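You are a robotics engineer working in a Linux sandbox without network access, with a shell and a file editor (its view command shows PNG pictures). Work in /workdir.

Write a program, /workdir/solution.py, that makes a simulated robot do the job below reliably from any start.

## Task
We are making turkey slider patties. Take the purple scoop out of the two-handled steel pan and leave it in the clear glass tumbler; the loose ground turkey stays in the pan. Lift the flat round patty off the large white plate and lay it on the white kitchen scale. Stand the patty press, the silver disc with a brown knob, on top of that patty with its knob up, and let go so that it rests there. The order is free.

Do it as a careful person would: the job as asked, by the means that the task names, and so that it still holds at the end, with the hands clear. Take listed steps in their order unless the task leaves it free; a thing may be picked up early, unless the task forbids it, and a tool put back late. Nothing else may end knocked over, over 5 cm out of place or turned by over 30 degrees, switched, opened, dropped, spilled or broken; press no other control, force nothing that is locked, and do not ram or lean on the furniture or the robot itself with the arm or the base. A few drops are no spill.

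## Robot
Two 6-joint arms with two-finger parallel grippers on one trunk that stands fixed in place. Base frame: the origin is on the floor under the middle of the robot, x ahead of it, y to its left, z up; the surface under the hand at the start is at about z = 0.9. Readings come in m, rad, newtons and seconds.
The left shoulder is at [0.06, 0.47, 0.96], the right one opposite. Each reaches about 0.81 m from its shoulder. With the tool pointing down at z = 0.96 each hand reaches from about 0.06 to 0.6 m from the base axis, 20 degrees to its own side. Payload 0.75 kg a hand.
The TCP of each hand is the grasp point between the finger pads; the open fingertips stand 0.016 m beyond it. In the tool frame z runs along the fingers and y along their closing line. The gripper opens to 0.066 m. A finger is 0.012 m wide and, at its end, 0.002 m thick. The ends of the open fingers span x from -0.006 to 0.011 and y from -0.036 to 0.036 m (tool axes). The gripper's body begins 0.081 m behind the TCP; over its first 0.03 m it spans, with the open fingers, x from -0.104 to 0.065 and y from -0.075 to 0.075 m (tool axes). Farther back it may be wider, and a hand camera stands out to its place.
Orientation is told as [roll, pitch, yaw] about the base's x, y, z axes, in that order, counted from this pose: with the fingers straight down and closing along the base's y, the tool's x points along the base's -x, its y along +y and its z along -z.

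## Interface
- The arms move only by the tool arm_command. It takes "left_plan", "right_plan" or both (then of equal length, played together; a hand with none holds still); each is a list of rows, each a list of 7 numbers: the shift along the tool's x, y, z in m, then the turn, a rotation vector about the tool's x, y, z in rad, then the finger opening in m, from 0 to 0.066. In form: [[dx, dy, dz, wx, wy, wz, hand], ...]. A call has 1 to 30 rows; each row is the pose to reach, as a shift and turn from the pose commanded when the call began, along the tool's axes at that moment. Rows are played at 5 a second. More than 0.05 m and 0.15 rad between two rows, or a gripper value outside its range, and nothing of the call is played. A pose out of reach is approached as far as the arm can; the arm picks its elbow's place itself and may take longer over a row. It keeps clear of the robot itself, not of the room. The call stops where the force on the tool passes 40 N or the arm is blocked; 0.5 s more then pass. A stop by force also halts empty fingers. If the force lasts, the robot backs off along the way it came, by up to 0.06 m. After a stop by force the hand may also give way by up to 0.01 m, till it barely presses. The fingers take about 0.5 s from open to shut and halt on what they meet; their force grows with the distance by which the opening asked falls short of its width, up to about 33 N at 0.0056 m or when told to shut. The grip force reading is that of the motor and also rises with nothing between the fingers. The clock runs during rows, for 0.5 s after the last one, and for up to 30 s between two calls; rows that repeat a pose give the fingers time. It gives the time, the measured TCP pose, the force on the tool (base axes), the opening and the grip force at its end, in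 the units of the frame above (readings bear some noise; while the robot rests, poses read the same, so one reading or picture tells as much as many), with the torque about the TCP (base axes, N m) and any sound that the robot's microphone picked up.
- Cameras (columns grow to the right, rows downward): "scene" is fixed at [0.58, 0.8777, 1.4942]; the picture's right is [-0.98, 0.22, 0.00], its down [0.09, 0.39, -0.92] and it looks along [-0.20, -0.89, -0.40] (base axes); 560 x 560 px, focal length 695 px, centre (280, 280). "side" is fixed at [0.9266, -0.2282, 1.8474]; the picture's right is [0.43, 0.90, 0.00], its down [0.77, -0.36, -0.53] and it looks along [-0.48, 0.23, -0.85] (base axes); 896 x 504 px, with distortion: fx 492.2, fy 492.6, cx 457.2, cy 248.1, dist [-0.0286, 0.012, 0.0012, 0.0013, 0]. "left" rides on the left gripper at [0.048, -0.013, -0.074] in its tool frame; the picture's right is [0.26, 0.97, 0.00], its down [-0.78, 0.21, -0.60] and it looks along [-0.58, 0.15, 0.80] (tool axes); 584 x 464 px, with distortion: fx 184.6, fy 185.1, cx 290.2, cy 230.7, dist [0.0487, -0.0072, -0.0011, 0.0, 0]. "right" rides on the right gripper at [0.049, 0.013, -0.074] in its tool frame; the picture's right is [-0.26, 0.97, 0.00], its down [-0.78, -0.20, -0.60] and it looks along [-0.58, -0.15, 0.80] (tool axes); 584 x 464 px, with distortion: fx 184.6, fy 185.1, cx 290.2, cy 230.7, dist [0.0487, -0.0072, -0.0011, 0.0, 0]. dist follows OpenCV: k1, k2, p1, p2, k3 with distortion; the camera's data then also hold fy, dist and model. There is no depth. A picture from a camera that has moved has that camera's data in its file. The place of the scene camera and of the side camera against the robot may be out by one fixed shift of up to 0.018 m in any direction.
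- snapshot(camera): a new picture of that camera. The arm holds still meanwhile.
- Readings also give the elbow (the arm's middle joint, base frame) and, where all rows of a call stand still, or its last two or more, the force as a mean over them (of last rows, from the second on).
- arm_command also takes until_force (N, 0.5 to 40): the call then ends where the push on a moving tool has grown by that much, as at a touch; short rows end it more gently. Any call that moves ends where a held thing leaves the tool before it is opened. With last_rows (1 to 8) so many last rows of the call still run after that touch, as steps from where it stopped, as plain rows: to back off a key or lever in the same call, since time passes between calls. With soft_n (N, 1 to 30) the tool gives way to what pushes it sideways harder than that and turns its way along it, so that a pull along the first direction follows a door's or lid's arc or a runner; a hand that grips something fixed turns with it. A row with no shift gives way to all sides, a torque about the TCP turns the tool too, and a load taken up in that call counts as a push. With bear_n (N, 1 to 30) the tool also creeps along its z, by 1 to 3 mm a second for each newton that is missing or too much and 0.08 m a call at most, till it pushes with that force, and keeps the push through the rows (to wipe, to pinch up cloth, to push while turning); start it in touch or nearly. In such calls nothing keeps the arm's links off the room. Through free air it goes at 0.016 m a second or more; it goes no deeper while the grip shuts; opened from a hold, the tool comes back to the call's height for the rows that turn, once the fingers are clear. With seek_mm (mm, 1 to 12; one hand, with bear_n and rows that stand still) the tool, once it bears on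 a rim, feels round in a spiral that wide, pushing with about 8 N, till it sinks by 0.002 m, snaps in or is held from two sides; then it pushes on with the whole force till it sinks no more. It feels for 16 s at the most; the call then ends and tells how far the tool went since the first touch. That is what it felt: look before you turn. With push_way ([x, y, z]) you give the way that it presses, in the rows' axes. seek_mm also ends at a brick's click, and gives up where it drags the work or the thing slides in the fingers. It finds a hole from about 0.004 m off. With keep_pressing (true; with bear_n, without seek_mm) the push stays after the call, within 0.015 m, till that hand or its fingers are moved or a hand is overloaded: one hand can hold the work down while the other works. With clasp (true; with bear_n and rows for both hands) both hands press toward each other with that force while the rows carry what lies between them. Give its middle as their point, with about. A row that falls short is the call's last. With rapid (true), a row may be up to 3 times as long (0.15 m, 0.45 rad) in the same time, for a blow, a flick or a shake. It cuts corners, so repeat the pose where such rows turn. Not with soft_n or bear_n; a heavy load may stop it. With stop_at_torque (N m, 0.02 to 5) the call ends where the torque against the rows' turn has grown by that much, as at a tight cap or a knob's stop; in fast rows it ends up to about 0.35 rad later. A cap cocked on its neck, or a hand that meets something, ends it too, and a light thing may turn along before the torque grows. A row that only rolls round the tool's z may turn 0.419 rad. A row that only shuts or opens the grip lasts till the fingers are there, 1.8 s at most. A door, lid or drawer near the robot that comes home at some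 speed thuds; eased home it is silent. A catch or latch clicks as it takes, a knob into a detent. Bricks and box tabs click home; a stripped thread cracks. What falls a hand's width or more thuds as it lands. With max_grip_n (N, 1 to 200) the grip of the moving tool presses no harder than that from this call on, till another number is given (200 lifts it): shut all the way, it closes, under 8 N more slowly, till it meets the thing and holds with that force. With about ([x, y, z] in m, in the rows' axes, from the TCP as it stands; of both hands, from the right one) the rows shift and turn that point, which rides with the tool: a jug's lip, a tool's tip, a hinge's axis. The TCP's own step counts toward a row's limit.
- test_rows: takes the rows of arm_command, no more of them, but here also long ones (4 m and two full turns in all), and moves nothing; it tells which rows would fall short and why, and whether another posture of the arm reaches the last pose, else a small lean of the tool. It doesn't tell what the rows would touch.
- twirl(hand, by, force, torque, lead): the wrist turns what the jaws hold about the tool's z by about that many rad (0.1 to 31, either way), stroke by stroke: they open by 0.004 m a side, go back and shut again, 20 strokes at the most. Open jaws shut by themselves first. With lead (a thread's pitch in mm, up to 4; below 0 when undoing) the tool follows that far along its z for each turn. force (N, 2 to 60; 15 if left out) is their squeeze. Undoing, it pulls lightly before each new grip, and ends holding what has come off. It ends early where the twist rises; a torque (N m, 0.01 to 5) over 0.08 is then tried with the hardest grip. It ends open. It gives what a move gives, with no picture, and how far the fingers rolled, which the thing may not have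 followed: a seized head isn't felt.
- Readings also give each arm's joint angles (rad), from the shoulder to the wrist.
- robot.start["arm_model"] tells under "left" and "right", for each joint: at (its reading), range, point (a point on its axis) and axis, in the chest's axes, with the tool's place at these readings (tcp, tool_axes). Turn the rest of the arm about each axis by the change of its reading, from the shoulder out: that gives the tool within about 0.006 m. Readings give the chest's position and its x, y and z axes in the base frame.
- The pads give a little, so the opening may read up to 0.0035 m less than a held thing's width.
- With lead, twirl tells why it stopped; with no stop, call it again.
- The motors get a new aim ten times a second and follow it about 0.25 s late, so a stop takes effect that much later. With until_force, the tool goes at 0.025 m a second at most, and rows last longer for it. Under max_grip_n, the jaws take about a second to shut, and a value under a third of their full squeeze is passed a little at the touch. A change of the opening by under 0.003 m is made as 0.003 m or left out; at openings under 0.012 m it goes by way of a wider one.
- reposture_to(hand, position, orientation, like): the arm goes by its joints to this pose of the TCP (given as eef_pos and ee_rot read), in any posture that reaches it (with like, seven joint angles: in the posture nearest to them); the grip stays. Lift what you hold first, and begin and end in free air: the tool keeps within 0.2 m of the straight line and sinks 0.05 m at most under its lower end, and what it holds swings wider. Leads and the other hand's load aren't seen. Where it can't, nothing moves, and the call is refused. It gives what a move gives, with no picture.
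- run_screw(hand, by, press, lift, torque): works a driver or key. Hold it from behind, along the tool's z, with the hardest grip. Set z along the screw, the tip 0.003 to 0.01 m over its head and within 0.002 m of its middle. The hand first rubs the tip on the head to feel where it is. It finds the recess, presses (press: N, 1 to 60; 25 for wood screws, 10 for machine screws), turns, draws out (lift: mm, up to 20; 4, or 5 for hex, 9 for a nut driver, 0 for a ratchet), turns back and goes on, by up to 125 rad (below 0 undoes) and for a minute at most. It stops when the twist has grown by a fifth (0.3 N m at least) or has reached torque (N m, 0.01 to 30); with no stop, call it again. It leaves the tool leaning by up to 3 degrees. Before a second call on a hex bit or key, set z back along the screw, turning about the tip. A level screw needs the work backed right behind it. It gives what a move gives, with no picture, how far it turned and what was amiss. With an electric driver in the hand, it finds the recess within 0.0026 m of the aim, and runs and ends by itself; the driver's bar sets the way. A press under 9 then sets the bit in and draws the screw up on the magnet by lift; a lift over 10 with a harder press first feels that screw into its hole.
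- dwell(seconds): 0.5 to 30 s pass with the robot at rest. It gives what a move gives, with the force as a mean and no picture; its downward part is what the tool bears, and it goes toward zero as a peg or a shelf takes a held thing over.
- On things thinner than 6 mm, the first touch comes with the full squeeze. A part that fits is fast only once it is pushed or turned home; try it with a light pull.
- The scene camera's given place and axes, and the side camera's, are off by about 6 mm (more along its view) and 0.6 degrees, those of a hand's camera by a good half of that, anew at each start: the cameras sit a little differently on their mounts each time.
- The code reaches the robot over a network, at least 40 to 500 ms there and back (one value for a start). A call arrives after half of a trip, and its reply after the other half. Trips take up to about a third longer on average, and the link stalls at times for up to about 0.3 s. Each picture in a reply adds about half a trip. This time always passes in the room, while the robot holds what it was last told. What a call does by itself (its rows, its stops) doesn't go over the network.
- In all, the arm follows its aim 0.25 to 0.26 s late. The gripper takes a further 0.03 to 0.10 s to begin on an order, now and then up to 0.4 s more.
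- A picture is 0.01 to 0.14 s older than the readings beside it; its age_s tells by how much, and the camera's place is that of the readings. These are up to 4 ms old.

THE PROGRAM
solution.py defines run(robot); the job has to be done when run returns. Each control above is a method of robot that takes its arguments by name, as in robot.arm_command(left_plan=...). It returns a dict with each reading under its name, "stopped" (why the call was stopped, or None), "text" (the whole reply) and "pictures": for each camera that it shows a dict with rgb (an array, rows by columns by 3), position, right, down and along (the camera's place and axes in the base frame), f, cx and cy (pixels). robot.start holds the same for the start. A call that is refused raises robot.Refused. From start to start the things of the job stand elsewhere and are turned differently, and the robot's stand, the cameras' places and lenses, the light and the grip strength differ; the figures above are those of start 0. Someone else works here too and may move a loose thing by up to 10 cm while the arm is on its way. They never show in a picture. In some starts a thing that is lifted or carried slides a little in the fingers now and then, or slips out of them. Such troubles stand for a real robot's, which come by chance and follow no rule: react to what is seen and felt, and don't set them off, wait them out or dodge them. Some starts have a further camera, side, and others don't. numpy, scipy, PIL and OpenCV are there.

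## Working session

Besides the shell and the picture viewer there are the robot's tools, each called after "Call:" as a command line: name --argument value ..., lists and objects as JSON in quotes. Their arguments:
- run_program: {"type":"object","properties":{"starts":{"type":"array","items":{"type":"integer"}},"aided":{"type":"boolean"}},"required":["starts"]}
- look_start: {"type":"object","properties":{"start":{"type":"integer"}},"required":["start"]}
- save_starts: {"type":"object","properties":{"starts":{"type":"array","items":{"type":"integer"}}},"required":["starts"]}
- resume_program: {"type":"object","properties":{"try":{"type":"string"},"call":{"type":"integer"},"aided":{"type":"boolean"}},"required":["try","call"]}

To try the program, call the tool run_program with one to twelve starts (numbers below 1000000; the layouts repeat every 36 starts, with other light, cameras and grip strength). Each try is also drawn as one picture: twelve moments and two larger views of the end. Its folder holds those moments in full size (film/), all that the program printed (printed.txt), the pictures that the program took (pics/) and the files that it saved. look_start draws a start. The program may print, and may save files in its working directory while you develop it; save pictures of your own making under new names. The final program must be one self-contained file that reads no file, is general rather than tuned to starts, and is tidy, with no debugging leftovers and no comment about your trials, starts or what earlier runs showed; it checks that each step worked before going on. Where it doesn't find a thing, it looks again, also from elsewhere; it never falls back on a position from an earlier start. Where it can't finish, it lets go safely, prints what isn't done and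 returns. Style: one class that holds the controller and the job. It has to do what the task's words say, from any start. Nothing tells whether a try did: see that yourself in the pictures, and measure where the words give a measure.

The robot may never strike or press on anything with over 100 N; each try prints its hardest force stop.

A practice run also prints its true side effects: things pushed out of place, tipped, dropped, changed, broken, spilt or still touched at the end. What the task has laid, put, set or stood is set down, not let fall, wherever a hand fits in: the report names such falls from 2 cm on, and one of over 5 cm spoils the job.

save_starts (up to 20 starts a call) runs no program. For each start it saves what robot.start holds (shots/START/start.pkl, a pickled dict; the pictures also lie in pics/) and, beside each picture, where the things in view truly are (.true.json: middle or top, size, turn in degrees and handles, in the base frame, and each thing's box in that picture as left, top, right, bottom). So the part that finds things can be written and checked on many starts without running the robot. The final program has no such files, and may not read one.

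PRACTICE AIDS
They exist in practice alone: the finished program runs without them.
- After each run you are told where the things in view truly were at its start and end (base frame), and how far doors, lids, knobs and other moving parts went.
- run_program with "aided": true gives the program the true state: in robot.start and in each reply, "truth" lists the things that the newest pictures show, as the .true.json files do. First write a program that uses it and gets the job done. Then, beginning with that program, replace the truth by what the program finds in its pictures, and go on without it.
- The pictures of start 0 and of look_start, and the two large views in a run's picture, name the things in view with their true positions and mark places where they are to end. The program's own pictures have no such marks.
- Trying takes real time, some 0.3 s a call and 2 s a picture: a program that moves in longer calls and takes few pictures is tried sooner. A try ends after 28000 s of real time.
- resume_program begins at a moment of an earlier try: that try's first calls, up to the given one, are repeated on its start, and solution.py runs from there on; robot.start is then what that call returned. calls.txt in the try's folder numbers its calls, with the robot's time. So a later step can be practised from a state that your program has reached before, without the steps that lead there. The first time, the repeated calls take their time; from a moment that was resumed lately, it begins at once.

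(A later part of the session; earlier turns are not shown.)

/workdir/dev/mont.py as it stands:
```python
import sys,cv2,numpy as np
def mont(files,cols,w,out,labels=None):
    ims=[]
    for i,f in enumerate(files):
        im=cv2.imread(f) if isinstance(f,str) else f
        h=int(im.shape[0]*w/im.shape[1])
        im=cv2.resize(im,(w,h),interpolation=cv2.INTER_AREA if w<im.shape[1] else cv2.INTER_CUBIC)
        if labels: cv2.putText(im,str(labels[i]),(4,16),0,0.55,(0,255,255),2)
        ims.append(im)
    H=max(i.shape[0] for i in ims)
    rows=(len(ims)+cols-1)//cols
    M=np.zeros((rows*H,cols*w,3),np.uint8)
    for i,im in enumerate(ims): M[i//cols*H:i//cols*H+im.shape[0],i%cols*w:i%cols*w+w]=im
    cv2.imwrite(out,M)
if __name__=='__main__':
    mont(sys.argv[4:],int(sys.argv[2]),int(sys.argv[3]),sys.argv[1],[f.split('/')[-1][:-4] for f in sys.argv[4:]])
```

View /tmp/a.png

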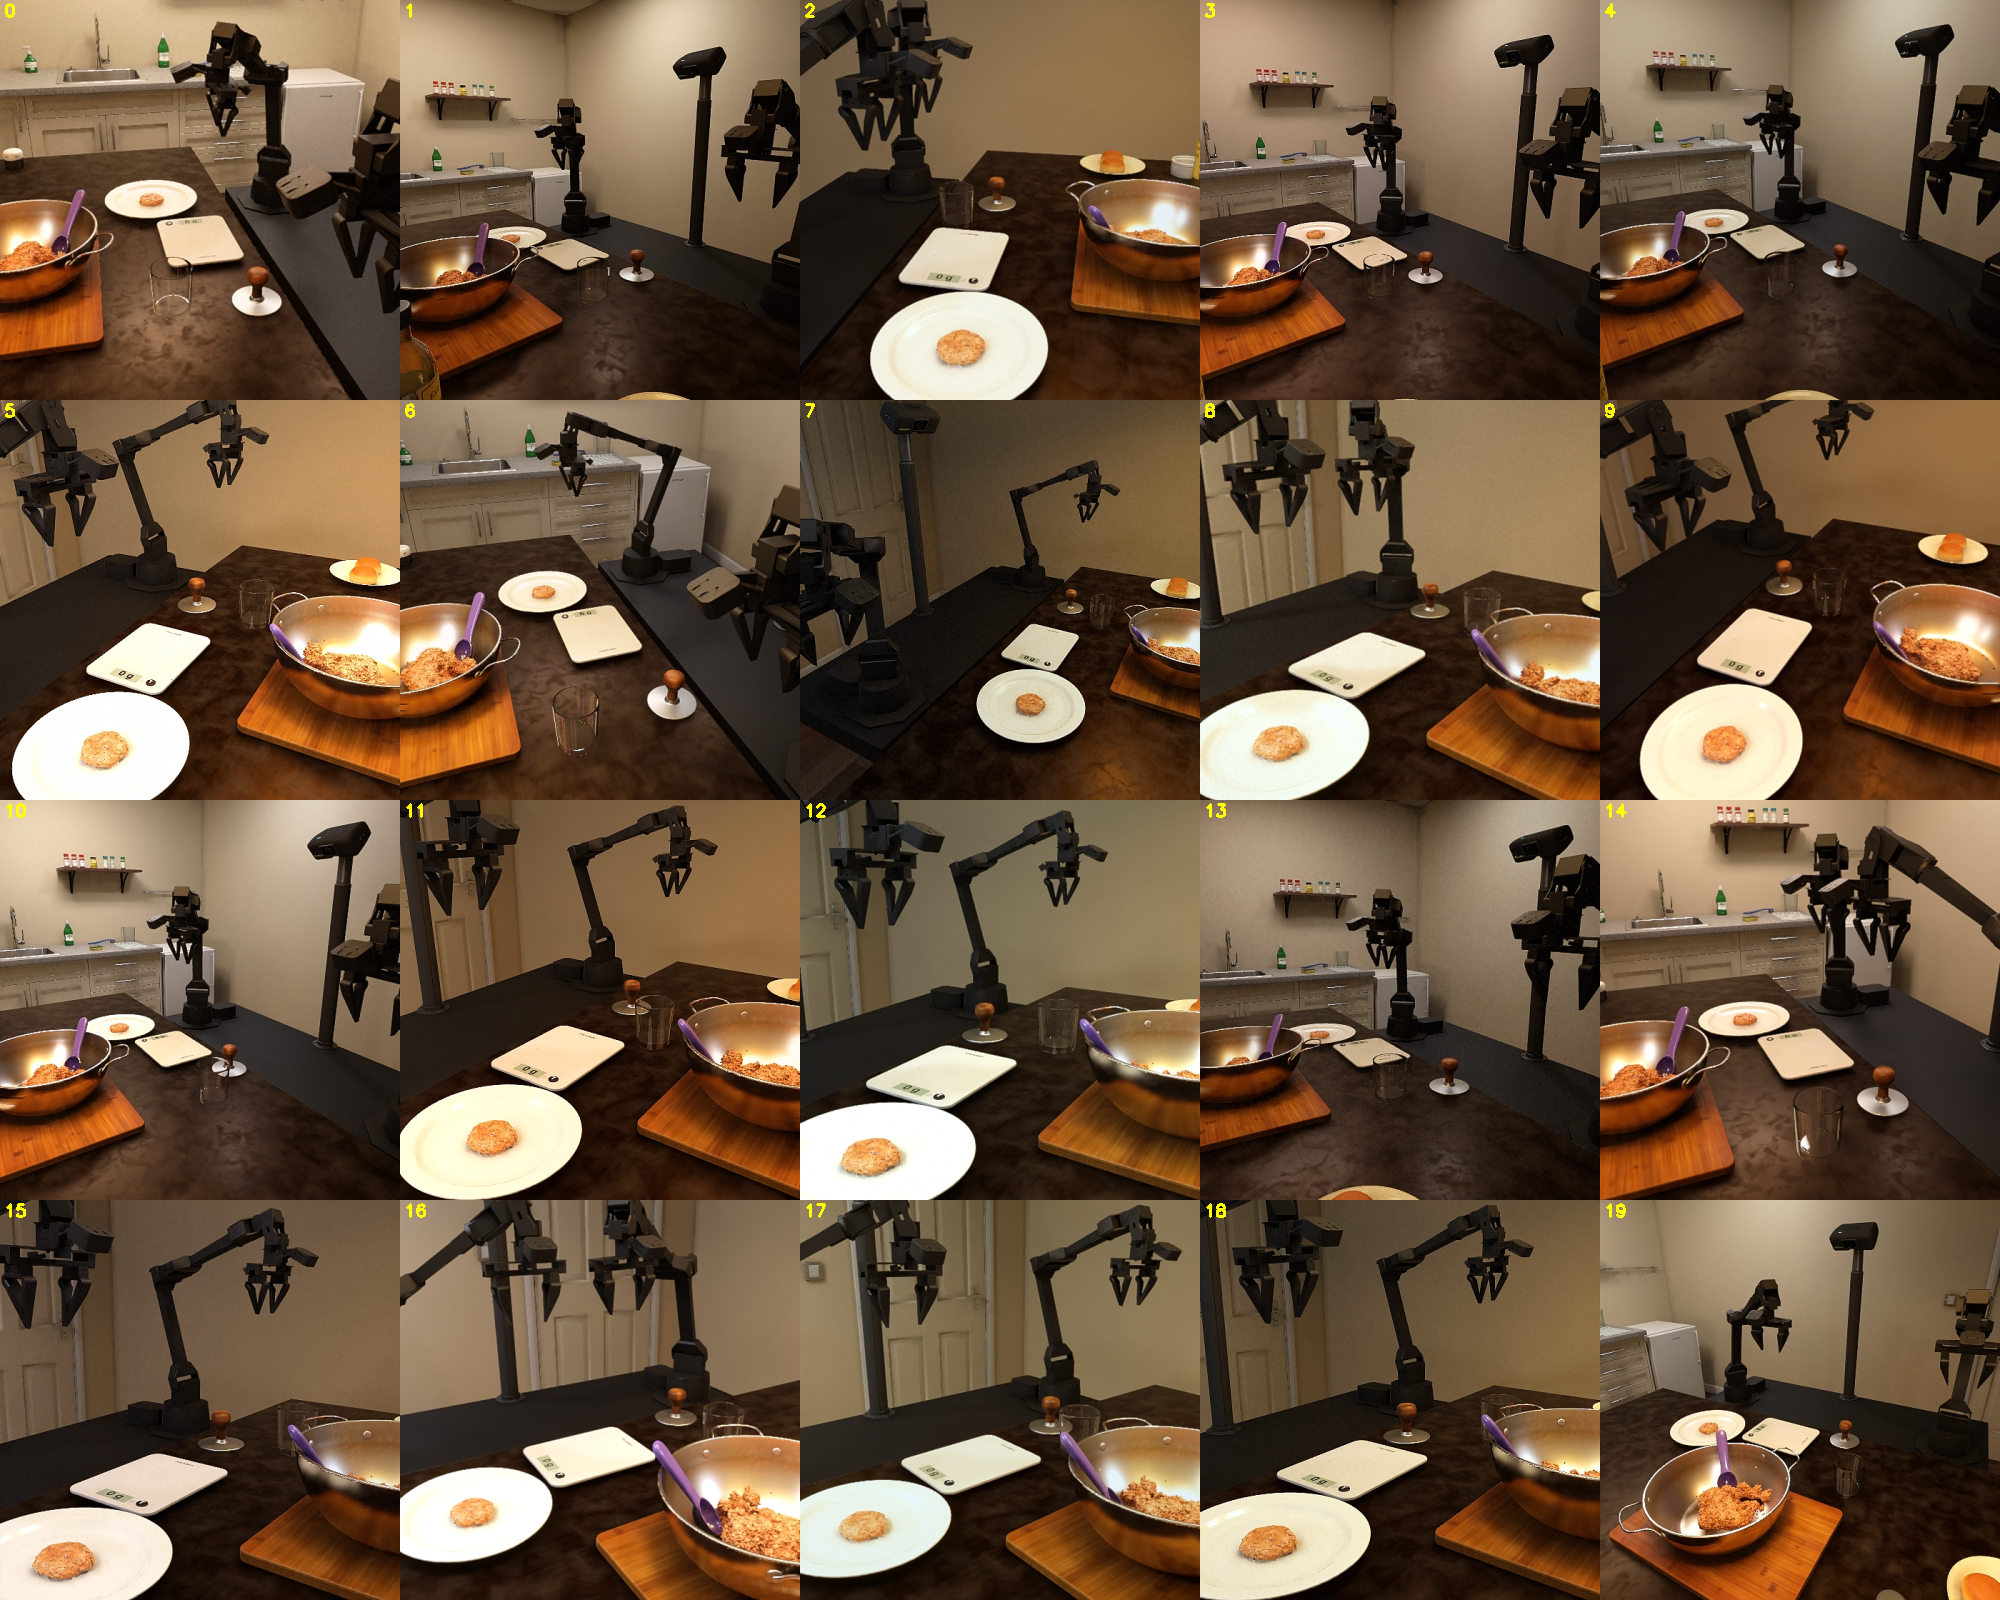

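View /tmp/b.png

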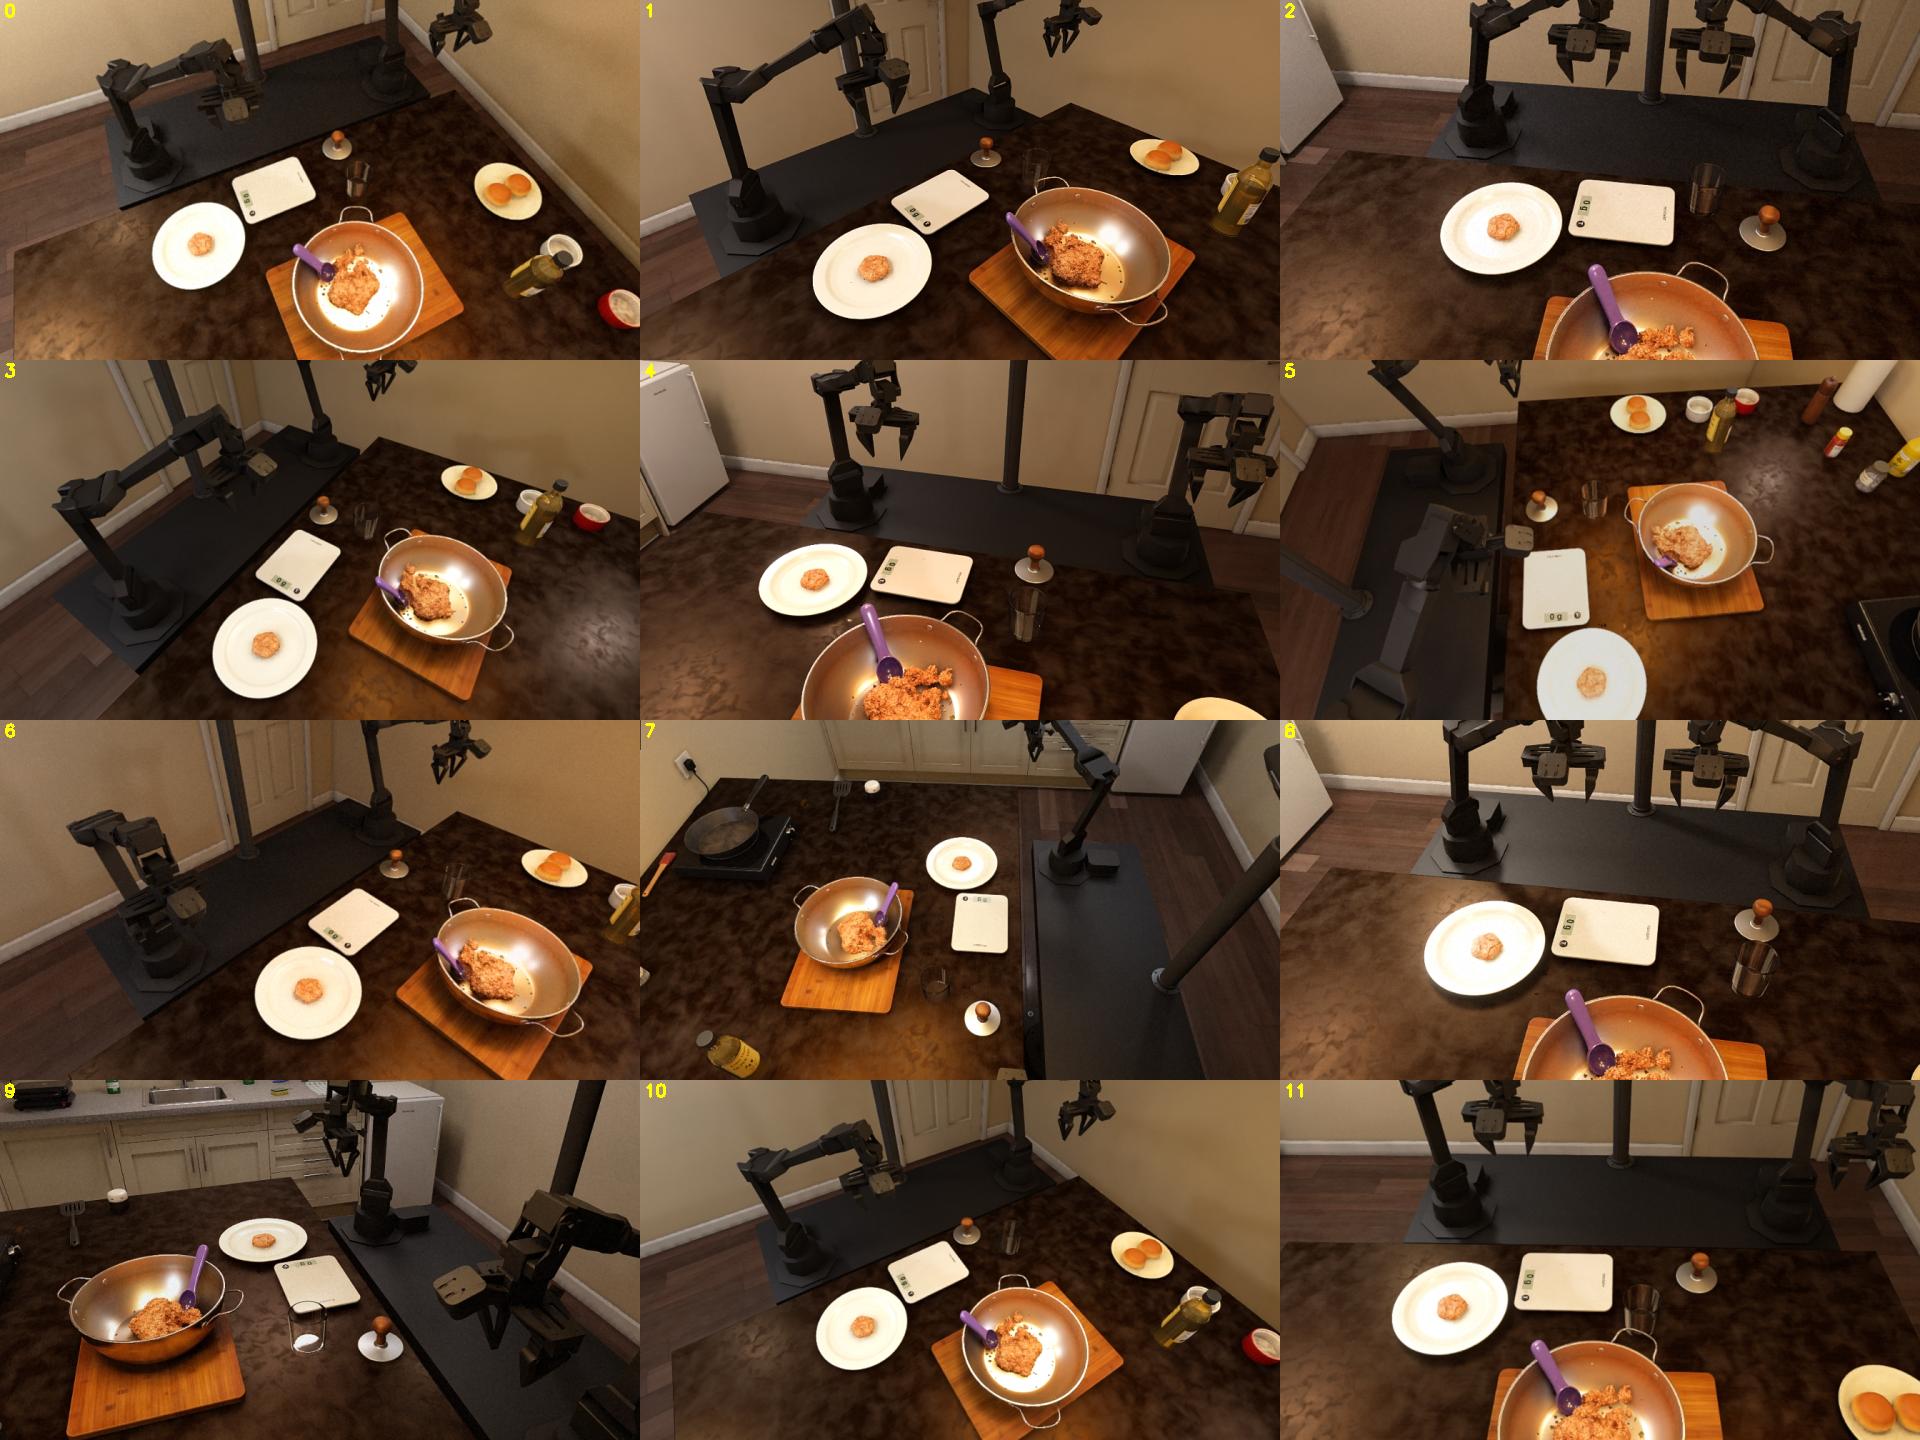

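```bash
cd /workdir; cat > dev/crops.py <<'E'
import sys,json,cv2,numpy as np
sys.path.insert(0,'dev')
from mont import mont
def crop(s,cam,name,m=1.5):
    im=cv2.imread(f'shots/{s}/pics/000_{cam}.png')
    for t in json.load(open(f'shots/{s}/pics/000_{cam}.true.json'))['things']:
        if t['name']==name:
            l,tp,r,b=t['box']; c=((l+r)/2,(tp+b)/2); h=int(max(r-l,b-tp)*m)
            return cv2.getRectSubPix(im,(h,h),c)
    return np.zeros((10,10,3),np.uint8)
L=[];
for n in ['turkey patty','purple portion scoop','patty press','tumbler']:
    for s,c in [(12,'scene'),(14,'scene'),(2,'side'),(5,'side'),(16,'scene')]:
        L.append(crop(s,c,n))
mont(L,5,380,'/tmp/a.png')
E
python3 dev/crops.py; grep -h -o '"name": "turkey patty[^}]*' shots/{1,2,3,22}/pics/000_side.true.json
```

```text
"name": "turkey patty", "centre": [0.45, -0.33, 0.915], "corners": [[0.482, -0.32, 0.909], [0.442, -0.296, 0.916], [0.415, -0.334, 0.916], [0.459, -0.36, 0.909]], "top_z": 0.924, "box": [304, 356, 350, 394]
"name": "turkey patty", "centre": [0.45, -0.28, 0.915], "corners": [[0.482, -0.27, 0.909], [0.442, -0.246, 0.916], [0.415, -0.284, 0.916], [0.459, -0.31, 0.909]], "top_z": 0.924, "box": [289, 299, 336, 337]
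"name": "turkey patty", "centre": [0.45, -0.38, 0.915], "corners": [[0.482, -0.37, 0.909], [0.442, -0.346, 0.916], [0.416, -0.384, 0.916], [0.459, -0.41, 0.909]], "top_z": 0.924, "box": [352, 380, 393, 418]
"name": "turkey patty", "centre": [0.45, -0.58, 0.915], "corners": [[0.482, -0.57, 0.909], [0.442, -0.546, 0.916], [0.416, -0.584, 0.916], [0.459, -0.61, 0.909]], "top_z": 0.924, "box": [344, 206, 376, 230]
```

View /tmp/a.png

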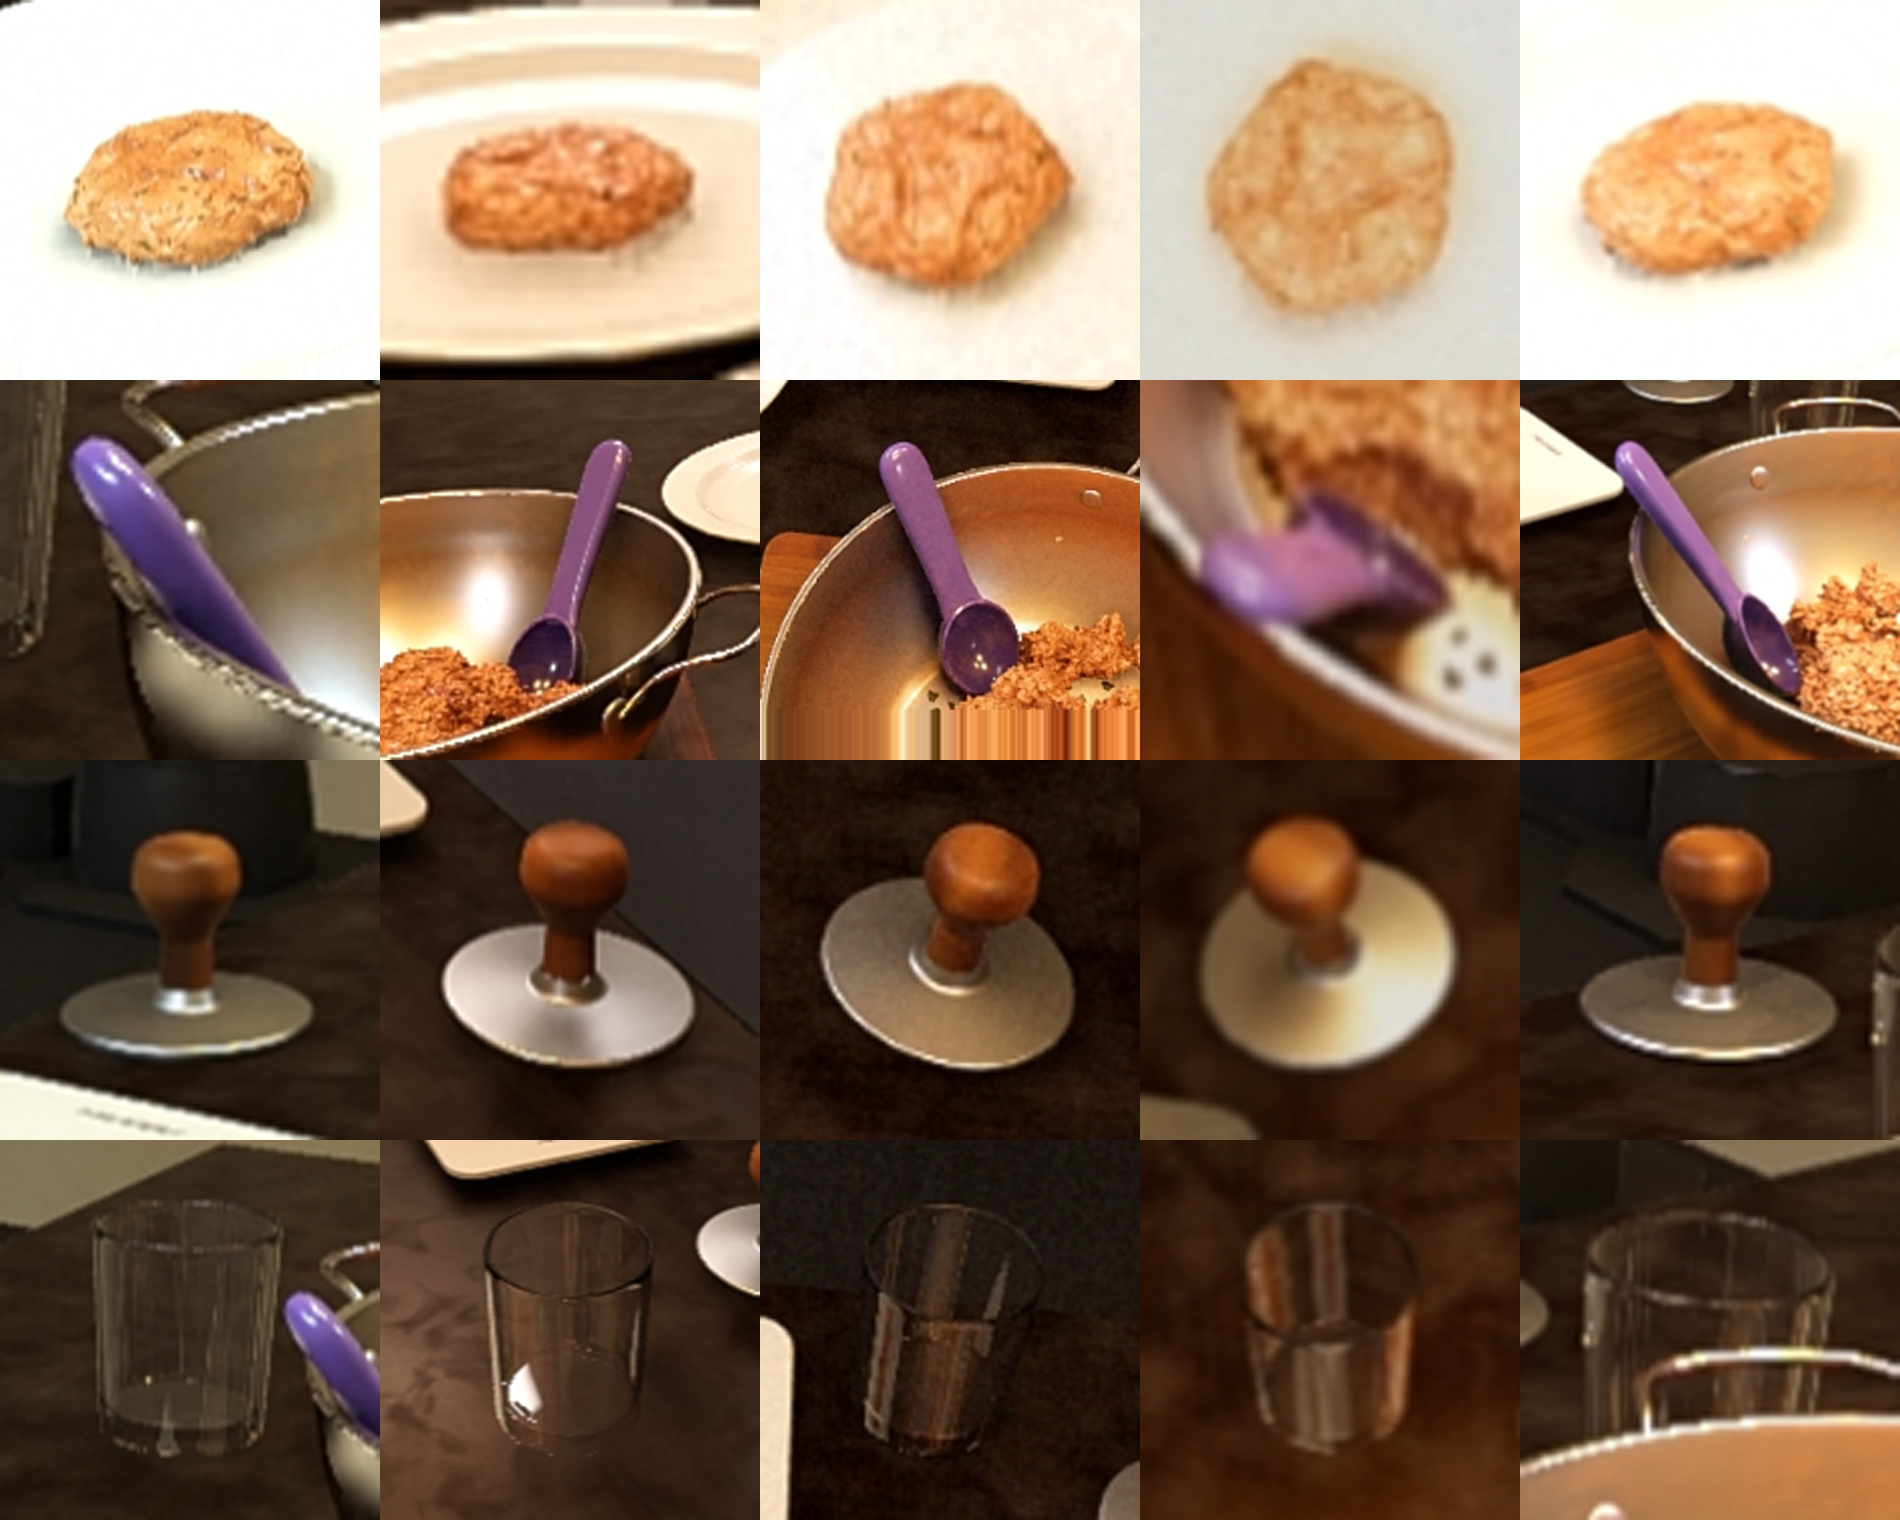

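```bash
cd /workdir; cat > solution.py <<'E'
import os, sys, time, pickle
import numpy as np
def run(robot):
    print(os.getcwd(), os.listdir('.'), os.path.exists('/workdir/dev'), sys.version)
    print([a for a in dir(robot) if not a.startswith('_')])
    print(robot.start.keys())
    print(robot.start.get('truth'))
    t=time.time()
    r=robot.arm_command(right_plan=[[0,-0.04*i,0,0,0,0,0.066] for i in range(1,6)])
    print(time.time()-t, r.keys(), r['pictures'].keys()); print(r['text'])
    print(r.get('truth'))
    t=time.time()
    r=robot.snapshot(camera='right')
    print(time.time()-t, r.keys(), r['pictures'].keys()); print(r['text'])
    t=time.time()
    r=robot.dwell(seconds=0.5)
    print(time.time()-t, r.keys(), r['pictures'].keys()); print(r['text'])
    t=time.time()
    r=robot.test_rows(right_plan=[[-0.5,0,0,0,0,0,0.066]])
    print(time.time()-t, r.keys()); print(r['text'])
    t=time.time()
    r=robot.arm_command(right_plan=[[-0.03*i,0,0.03*i,0,0,0,0.066] for i in range(1,6)],left_plan=[[0,0,0,0,0,0,0.0] for i in range(1,6)])
    print(time.time()-t, r.keys(), r['pictures'].keys()); print(r['text'])
    t=time.time()
    r=robot.reposture_to(hand='right',position=[0.45,-0.38,1.05],orientation=[0,0.3,0.5])
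    print(time.time()-t, r.keys(), r['pictures'].keys()); print(r['text'])
    r=robot.snapshot(camera='right')
    print({k:v for k,v in r['pictures']['right'].items() if k!='rgb'})
    t=time.time(); a=np.random.rand(1000,1000); a@a; print('mm',time.time()-t)
E
```

```text
(no output)
```

Call:
run_program --starts '[0]' --aided true

```text
start 0: the program ran to its end; ended at 9 s after 7 calls; force stops 0; side effects: none; picture: runs/003_start0/film.png
truly, at the start (base frame, m): purple portion scoop middle [0.654, -0.123, 0.984], turned 45.0 degrees; tumbler middle [0.469, 0.105, 0.946], turned -35.0 degrees; turkey patty middle [0.45, -0.38, 0.915]; kitchen scale pan top [0.37, -0.112, 0.918], turned 0.0 degrees; patty press middle [0.305, 0.119, 0.937], turned -180.0 degrees; kitchen scale middle [0.37, -0.13, 0.909], turned 0.0 degrees; kitchen scale tare button middle [0.425, -0.216, 0.919], slid to -0.0 (shut 0.0, open 0.002); white patty plate middle [0.45, -0.38, 0.912], turned -90.0 degrees
truly, at the end (base frame, m): purple portion scoop middle [0.654, -0.123, 0.984], turned 45.0 degrees; tumbler middle [0.469, 0.105, 0.946], turned -35.0 degrees; turkey patty middle [0.45, -0.38, 0.915]; kitchen scale pan top [0.37, -0.112, 0.918], turned 0.0 degrees; patty press middle [0.305, 0.119, 0.937], turned -180.0 degrees; white patty plate middle [0.45, -0.38, 0.912], turned -90.0 degrees; kitchen scale tare button middle [0.425, -0.216, 0.919], slid to -0.0 (shut 0.0, open 0.002); kitchen scale middle [0.37, -0.13, 0.909], turned 0.0 degrees; ground turkey lump middle [0.741, -0.098, 0.942]; ground turkey lump middle [0.669, -0.04, 0.934]; ground turkey lump middle [0.714, -0.069, 0.941]; ground turkey lump middle [0.762, -0.075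, 0.941]
truly, parts that move: kitchen scale tare button slides from 0 (shut) to 2 (open) mm: -0 at the start, -0 to -0 on the way, -0 at the end
oint angles', 'right_elbow', "left joints allow a turn about the tool's z of", "right joints allow a turn about the tool's z of", 'chest position', 'chest axes', 'truth', 'pictures']) dict_keys([])
time_s: 6.2
left_eef_pos: [0.3005, 0.4712, 1.1741]
left_ee_rot: [0.0, 0.007, 0.002]
left_force: [-1.6, -0.9, -2.6]
left_wrist_torque: [0.05, -0.3, 0.05]
left_finger_gap: 0.0
left_grip_force: 24.0
left_joint angles: [-0.003, -0.318, 0.0, 1.513, 0.0, 1.955, -0.003]
left_elbow: [0.0231, 0.4699, 1.264]
right_eef_pos: [0.4495, -0.3783, 1.0288]
right_ee_rot: [0.004, 0.014, 0.002]
right_force: [-15.1, -3.8, -5.0]
right_wrist_torque: [-0.17, 0.24, -0.02]
right_finger_gap: 0.066
right_grip_force: 0.0
right_joint angles: [0.229, 0.15, 0.0, 1.485, 0.007, 1.522, 0.225]
right_elbow: [0.1611, -0.447, 1.2479]
left joints allow a turn about the tool's z of: [2.967, -2.967]
right joints allow a turn about the tool's z of: [2.793, -3.142]
chest position: [0.0001, -0.0002, 0.96]
chest axes: [[1.0, 0.0, 0.0], [0.0, 1.0, 0.0], [0.0, 0.0, 1.0]]
1.2106645107269287 dict_keys(['stopped', 'text', 'time_s', 'left_eef_pos', 'left_ee_rot', 'left_force', 'left_wrist_torque', 'left_finger_gap', 'left_grip_force', 'left_joint angles', 'left_elbow', 'right_eef_pos', 'right_ee_rot', 'right_force', 'right_wrist_torque', 'right_finger_gap', 'right_grip_force', 'right_joint angles', 'right_elbow', 'chest position', 'chest axes', 'truth', 'pictures']) dict_keys([])
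time_s: 7.8
left_eef_pos: [0.3005, 0.4713, 1.1742]
left_ee_rot: [0.0, 0.007, 0.002]
left_force: [-0.4, -1.7, -1.7]
left_wrist_torque: [0.05, -0.3, 0.03]
left_finger_gap: 0.0
left_grip_force: 23.7
left_joint angles: [-0.005, -0.318, 0.0, 1.513, 0.0, 1.955, -0.003]
left_elbow: [0.0231, 0.4699, 1.264]
right_eef_pos: [0.449, -0.3803, 1.0451]
right_ee_rot: [0.007, 0.309, 0.497]
right_force: [-18.8, -6.4, -7.3]
right_wrist_torque: [0.18, -0.24, 0.0]
right_finger_gap: 0.066
right_grip_force: 0.0
right_joint angles: [0.258, 0.349, 0.0, 1.175, -0.07, 1.92, -0.253]
right_elbow: [0.213, -0.4288, 1.222]
chest position: [0.0001, -0.0002, 0.96]
chest axes: [[1.0, 0.0, 0.0], [0.0, 1.0, 0.0], [0.0, 0.0, 1.0]]
{'position': array([ 0.4206, -0.38  ,  1.1317]), 'right': array([-0.2482,  0.9659, -0.0737]), 'down': array([0.9078, 0.2585, 0.3304]), 'along': array([ 0.3381,  0.0151, -0.941 ]), 'f': 184.6, 'cx': 290.2, 'cy': 230.7, 'fy': 185.1, 'dist': array([ 0.0487, -0.0072, -0.0011,  0.    ,  0.    ]), 'model': 'radial', 'age_s': 0.023}
mm 0.06135678291320801
```

```bash
cd /workdir; ls -R runs/003_start0 | head -40; cut -c1-700 runs/003_start0/printed.txt | grep -v "^left_\|^chest" | head -90; cat runs/003_start0/calls.txt | cut -c1-200
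```

```text
runs/003_start0:
calls.txt
film
film.png
pics
printed.txt
solution.py

runs/003_start0/film:
00_0s.png
01_0s.png
02_0s.png
03_6s.png
04_6s.png
05_6s.png
06_6s.png
07_6s.png
08_6s.png
09_9s.png
10_9s.png
11_9s.png

runs/003_start0/pics:
000_left.json
000_left.png
000_right.json
000_right.png
000_scene.json
000_scene.png
000_side.json
000_side.png
002_right.json
002_right.png
008_right.json
008_right.png
/workdir/runs/003_start0 ['.link', 'solution.py', 'printed.txt', 'pics'] True 3.13.15 (main, Aug  5 2026, 12:25:43) [GCC 15.3.0]
['Refused', 'start']
dict_keys(['stopped', 'text', 'time_s', 'left_eef_pos', 'left_ee_rot', 'left_force', 'left_wrist_torque', 'left_finger_gap', 'left_grip_force', 'left_joint angles', 'left_elbow', 'right_eef_pos', 'right_ee_rot', 'right_force', 'right_wrist_torque', 'right_finger_gap', 'right_grip_force', 'right_joint angles', 'right_elbow', 'chest position', 'chest axes', 'truth', 'pictures', 'arm_model'])
[{'name': 'purple portion scoop', 'centre': [0.654, -0.123, 0.984], 'size': [0.164, 0.049, 0.026], 'yaw': 45.0, 'tilt': 54, 'foot_top_z': [0.909, 1.059]}, {'name': 'tumbler', 'centre': [0.469, 0.105, 0.946], 'size': [0.08, 0.078, 0.092], 'yaw': -35.0, 'tilt': 0, 'foot_top_z': [0.9, 0.992]}, {'name': 'turkey patty', 'centre': [0.45, -0.38, 0.915], 'corners': [[0.482, -0.37, 0.909], [0.442, -0.346, 0.916], [0.416, -0.384, 0.916], [0.459, -0.41, 0.909]], 'top_z': 0.924}, {'name': 'kitchen scale pan', 'top': [0.37, -0.112, 0.918], 'size': [0.146, 0.14], 'yaw': 0.0}, {'name': 'patty press', 'centre': [0.305, 0.119, 0.937], 'size': [0.098, 0.098, 0.075], 'yaw': -180.0, 'tilt': 0, 'foot_top_z': [0.
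1.2120320796966553 dict_keys(['stopped', 'text', 'time_s', 'left_eef_pos', 'left_ee_rot', 'left_force', 'left_wrist_torque', 'left_finger_gap', 'left_grip_force', 'left_joint angles', 'left_elbow', 'right_eef_pos', 'right_ee_rot', 'right_force', 'right_wrist_torque', 'right_finger_gap', 'right_grip_force', 'right_joint angles', 'right_elbow', "right joints allow a turn about the tool's z of", 'chest position', 'chest axes', 'truth', 'pictures']) dict_keys([])
time_s: 1.8
right_eef_pos: [0.3091, -0.3738, 1.1801]
right_ee_rot: [0.0, 0.016, 0.002]
right_force: [12.7, 5.3, 10.8]
right_wrist_torque: [0.03, -0.37, -0.06]
right_finger_gap: 0.066
right_grip_force: 0.1
right_joint angles: [0.365, -0.22, 0.0, 1.4, 0.005, 1.977, 0.363]
right_elbow: [0.0529, -0.4731, 1.266]
right joints allow a turn about the tool's z of: [2.618, -3.316]
[{'name': 'purple portion scoop', 'centre': [0.654, -0.123, 0.984], 'size': [0.164, 0.049, 0.026], 'yaw': 45.0, 'tilt': 54, 'foot_top_z': [0.909, 1.059]}, {'name': 'tumbler', 'centre': [0.469, 0.105, 0.946], 'size': [0.08, 0.078, 0.092], 'yaw': -35.0, 'tilt': 0, 'foot_top_z': [0.9, 0.992]}, {'name': 'turkey patty', 'centre': [0.45, -0.38, 0.915], 'corners': [[0.482, -0.37, 0.909], [0.442, -0.346, 0.916], [0.416, -0.384, 0.916], [0.459, -0.41, 0.909]], 'top_z': 0.924}, {'name': 'kitchen scale pan', 'top': [0.37, -0.112, 0.918], 'size': [0.146, 0.14], 'yaw': 0.0}, {'name': 'patty press', 'centre': [0.305, 0.119, 0.937], 'size': [0.098, 0.098, 0.075], 'yaw': -180.0, 'tilt': 0, 'foot_top_z': [0.
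0.7966938018798828 dict_keys(['stopped', 'text', 'taken', 'truth', 'pictures']) dict_keys(['right'])
taken
0.9813477993011475 dict_keys(['stopped', 'text', 'time_s', 'left_eef_pos', 'left_ee_rot', 'left_force', 'left_mean force', 'left_wrist_torque', 'left_finger_gap', 'left_grip_force', 'left_joint angles', 'left_elbow', 'right_eef_pos', 'right_ee_rot', 'right_force', 'right_mean force', 'right_wrist_torque', 'right_finger_gap', 'right_grip_force', 'right_joint angles', 'right_elbow', 'chest position', 'chest axes', 'truth', 'pictures']) dict_keys([])
time_s: 3.8
right_eef_pos: [0.3088, -0.3755, 1.1794]
right_ee_rot: [-0.002, 0.019, 0.002]
right_force: [11.3, 6.4, 8.7]
right_mean force: [11.91, 5.78, 9.13]
right_wrist_torque: [0.0, -0.17, -0.05]
right_finger_gap: 0.066
right_grip_force: 0.1
right_joint angles: [0.36, -0.222, 0.0, 1.405, 0.007, 1.977, 0.36]
right_elbow: [0.0529, -0.4731, 1.266]
0.3354909420013428 dict_keys(['stopped', 'text', 'right hand would fall short', 'truth', 'pictures'])
right hand would fall short: row 1 (row 1: joint 5 at its end (1 is at the shoulder); short by 0.329 m and 0.0 rad; no clear posture reaches the last pose from here)
1.29337739944458 dict_keys(['stopped', 'text', 'time_s', 'left_eef_pos', 'left_ee_rot', 'left_force', 'left_wrist_torque', 'left_finger_gap', 'left_grip_force', 'left_joint angles', 'left_elbow', 'right_eef_pos', 'right_ee_rot', 'right_force', 'right_wrist_torque', 'right_finger_gap', 'right_grip_force', 'right_joint angles', 'right_elbow', "left joints allow a turn about the tool's z of", "right joints allow a turn about the tool's z of", 'chest position', 'chest axes', 'truth', 'pictures']) dict_keys([])
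time_s: 6.2
right_eef_pos: [0.4495, -0.3783, 1.0288]
right_ee_rot: [0.004, 0.014, 0.002]
right_force: [-15.1, -3.8, -5.0]
right_wrist_torque: [-0.17, 0.24, -0.02]
right_finger_gap: 0.066
right_grip_force: 0.0
right_joint angles: [0.229, 0.15, 0.0, 1.485, 0.007, 1.522, 0.225]
right_elbow: [0.1611, -0.447, 1.2479]
left joints allow a turn about the tool's z of: [2.967, -2.967]
right joints allow a turn about the tool's z of: [2.793, -3.142]
1.2106645107269287 dict_keys(['stopped', 'text', 'time_s', 'left_eef_pos', 'left_ee_rot', 'left_force', 'left_wrist_torque', 'left_finger_gap', 'left_grip_force', 'left_joint angles', 'left_elbow', 'right_eef_pos', 'right_ee_rot', 'right_force', 'right_wrist_torque', 'right_finger_gap', 'right_grip_force', 'right_joint angles', 'right_elbow', 'chest position', 'chest axes', 'truth', 'pictures']) dict_keys([])
time_s: 7.8
right_eef_pos: [0.449, -0.3803, 1.0451]
right_ee_rot: [0.007, 0.309, 0.497]
right_force: [-18.8, -6.4, -7.3]
right_wrist_torque: [0.18, -0.24, 0.0]
right_finger_gap: 0.066
right_grip_force: 0.0
right_joint angles: [0.258, 0.349, 0.0, 1.175, -0.07, 1.92, -0.253]
right_elbow: [0.213, -0.4288, 1.222]
{'position': array([ 0.4206, -0.38  ,  1.1317]), 'right': array([-0.2482,  0.9659, -0.0737]), 'down': array([0.9078, 0.2585, 0.3304]), 'along': array([ 0.3381,  0.0151, -0.941 ]), 'f': 184.6, 'cx': 290.2, 'cy': 230.7, 'fy': 185.1, 'dist': array([ 0.0487, -0.0072, -0.0011,  0.    ,  0.    ]), 'model': 'radial', 'age_s': 0.023}
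mm 0.06135678291320801
1 1.8 s arm_command
2 2.2 s snapshot
3 3.8 s dwell
4 4.3 s test_rows
5 6.2 s arm_command
6 7.8 s reposture_to
7 8.2 s snapshot
```

View /workdir/runs/003_start0/film.png

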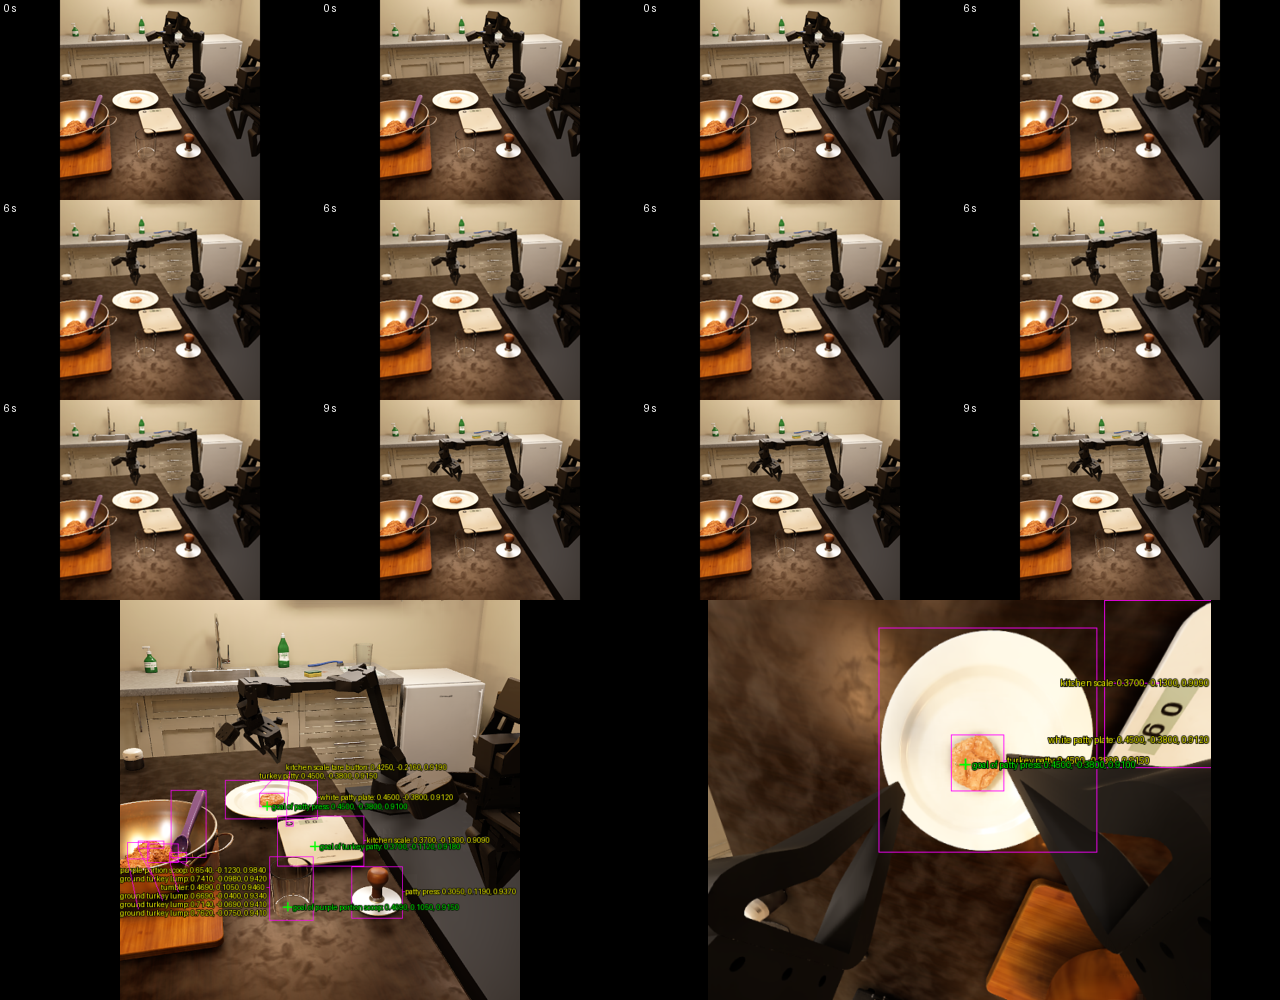

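```bash
cd /workdir; python3 -c "
import sys; sys.path.insert(0,'dev')
from mont import *
mont(['runs/003_start0/pics/008_right.png'],1,1168,'/tmp/a.png')
"; cat runs/003_start0/pics/008_right.json
```

```text
{"position": [0.4206, -0.38, 1.1317], "right": [-0.2482, 0.9659, -0.0737], "down": [0.9078, 0.2585, 0.3304], "along": [0.3381, 0.0151, -0.941], "f": 184.6, "cx": 290.2, "cy": 230.7, "fy": 185.1, "dist": [0.0487, -0.0072, -0.0011, 0.0, 0], "model": "radial", "age_s": 0.023}
```

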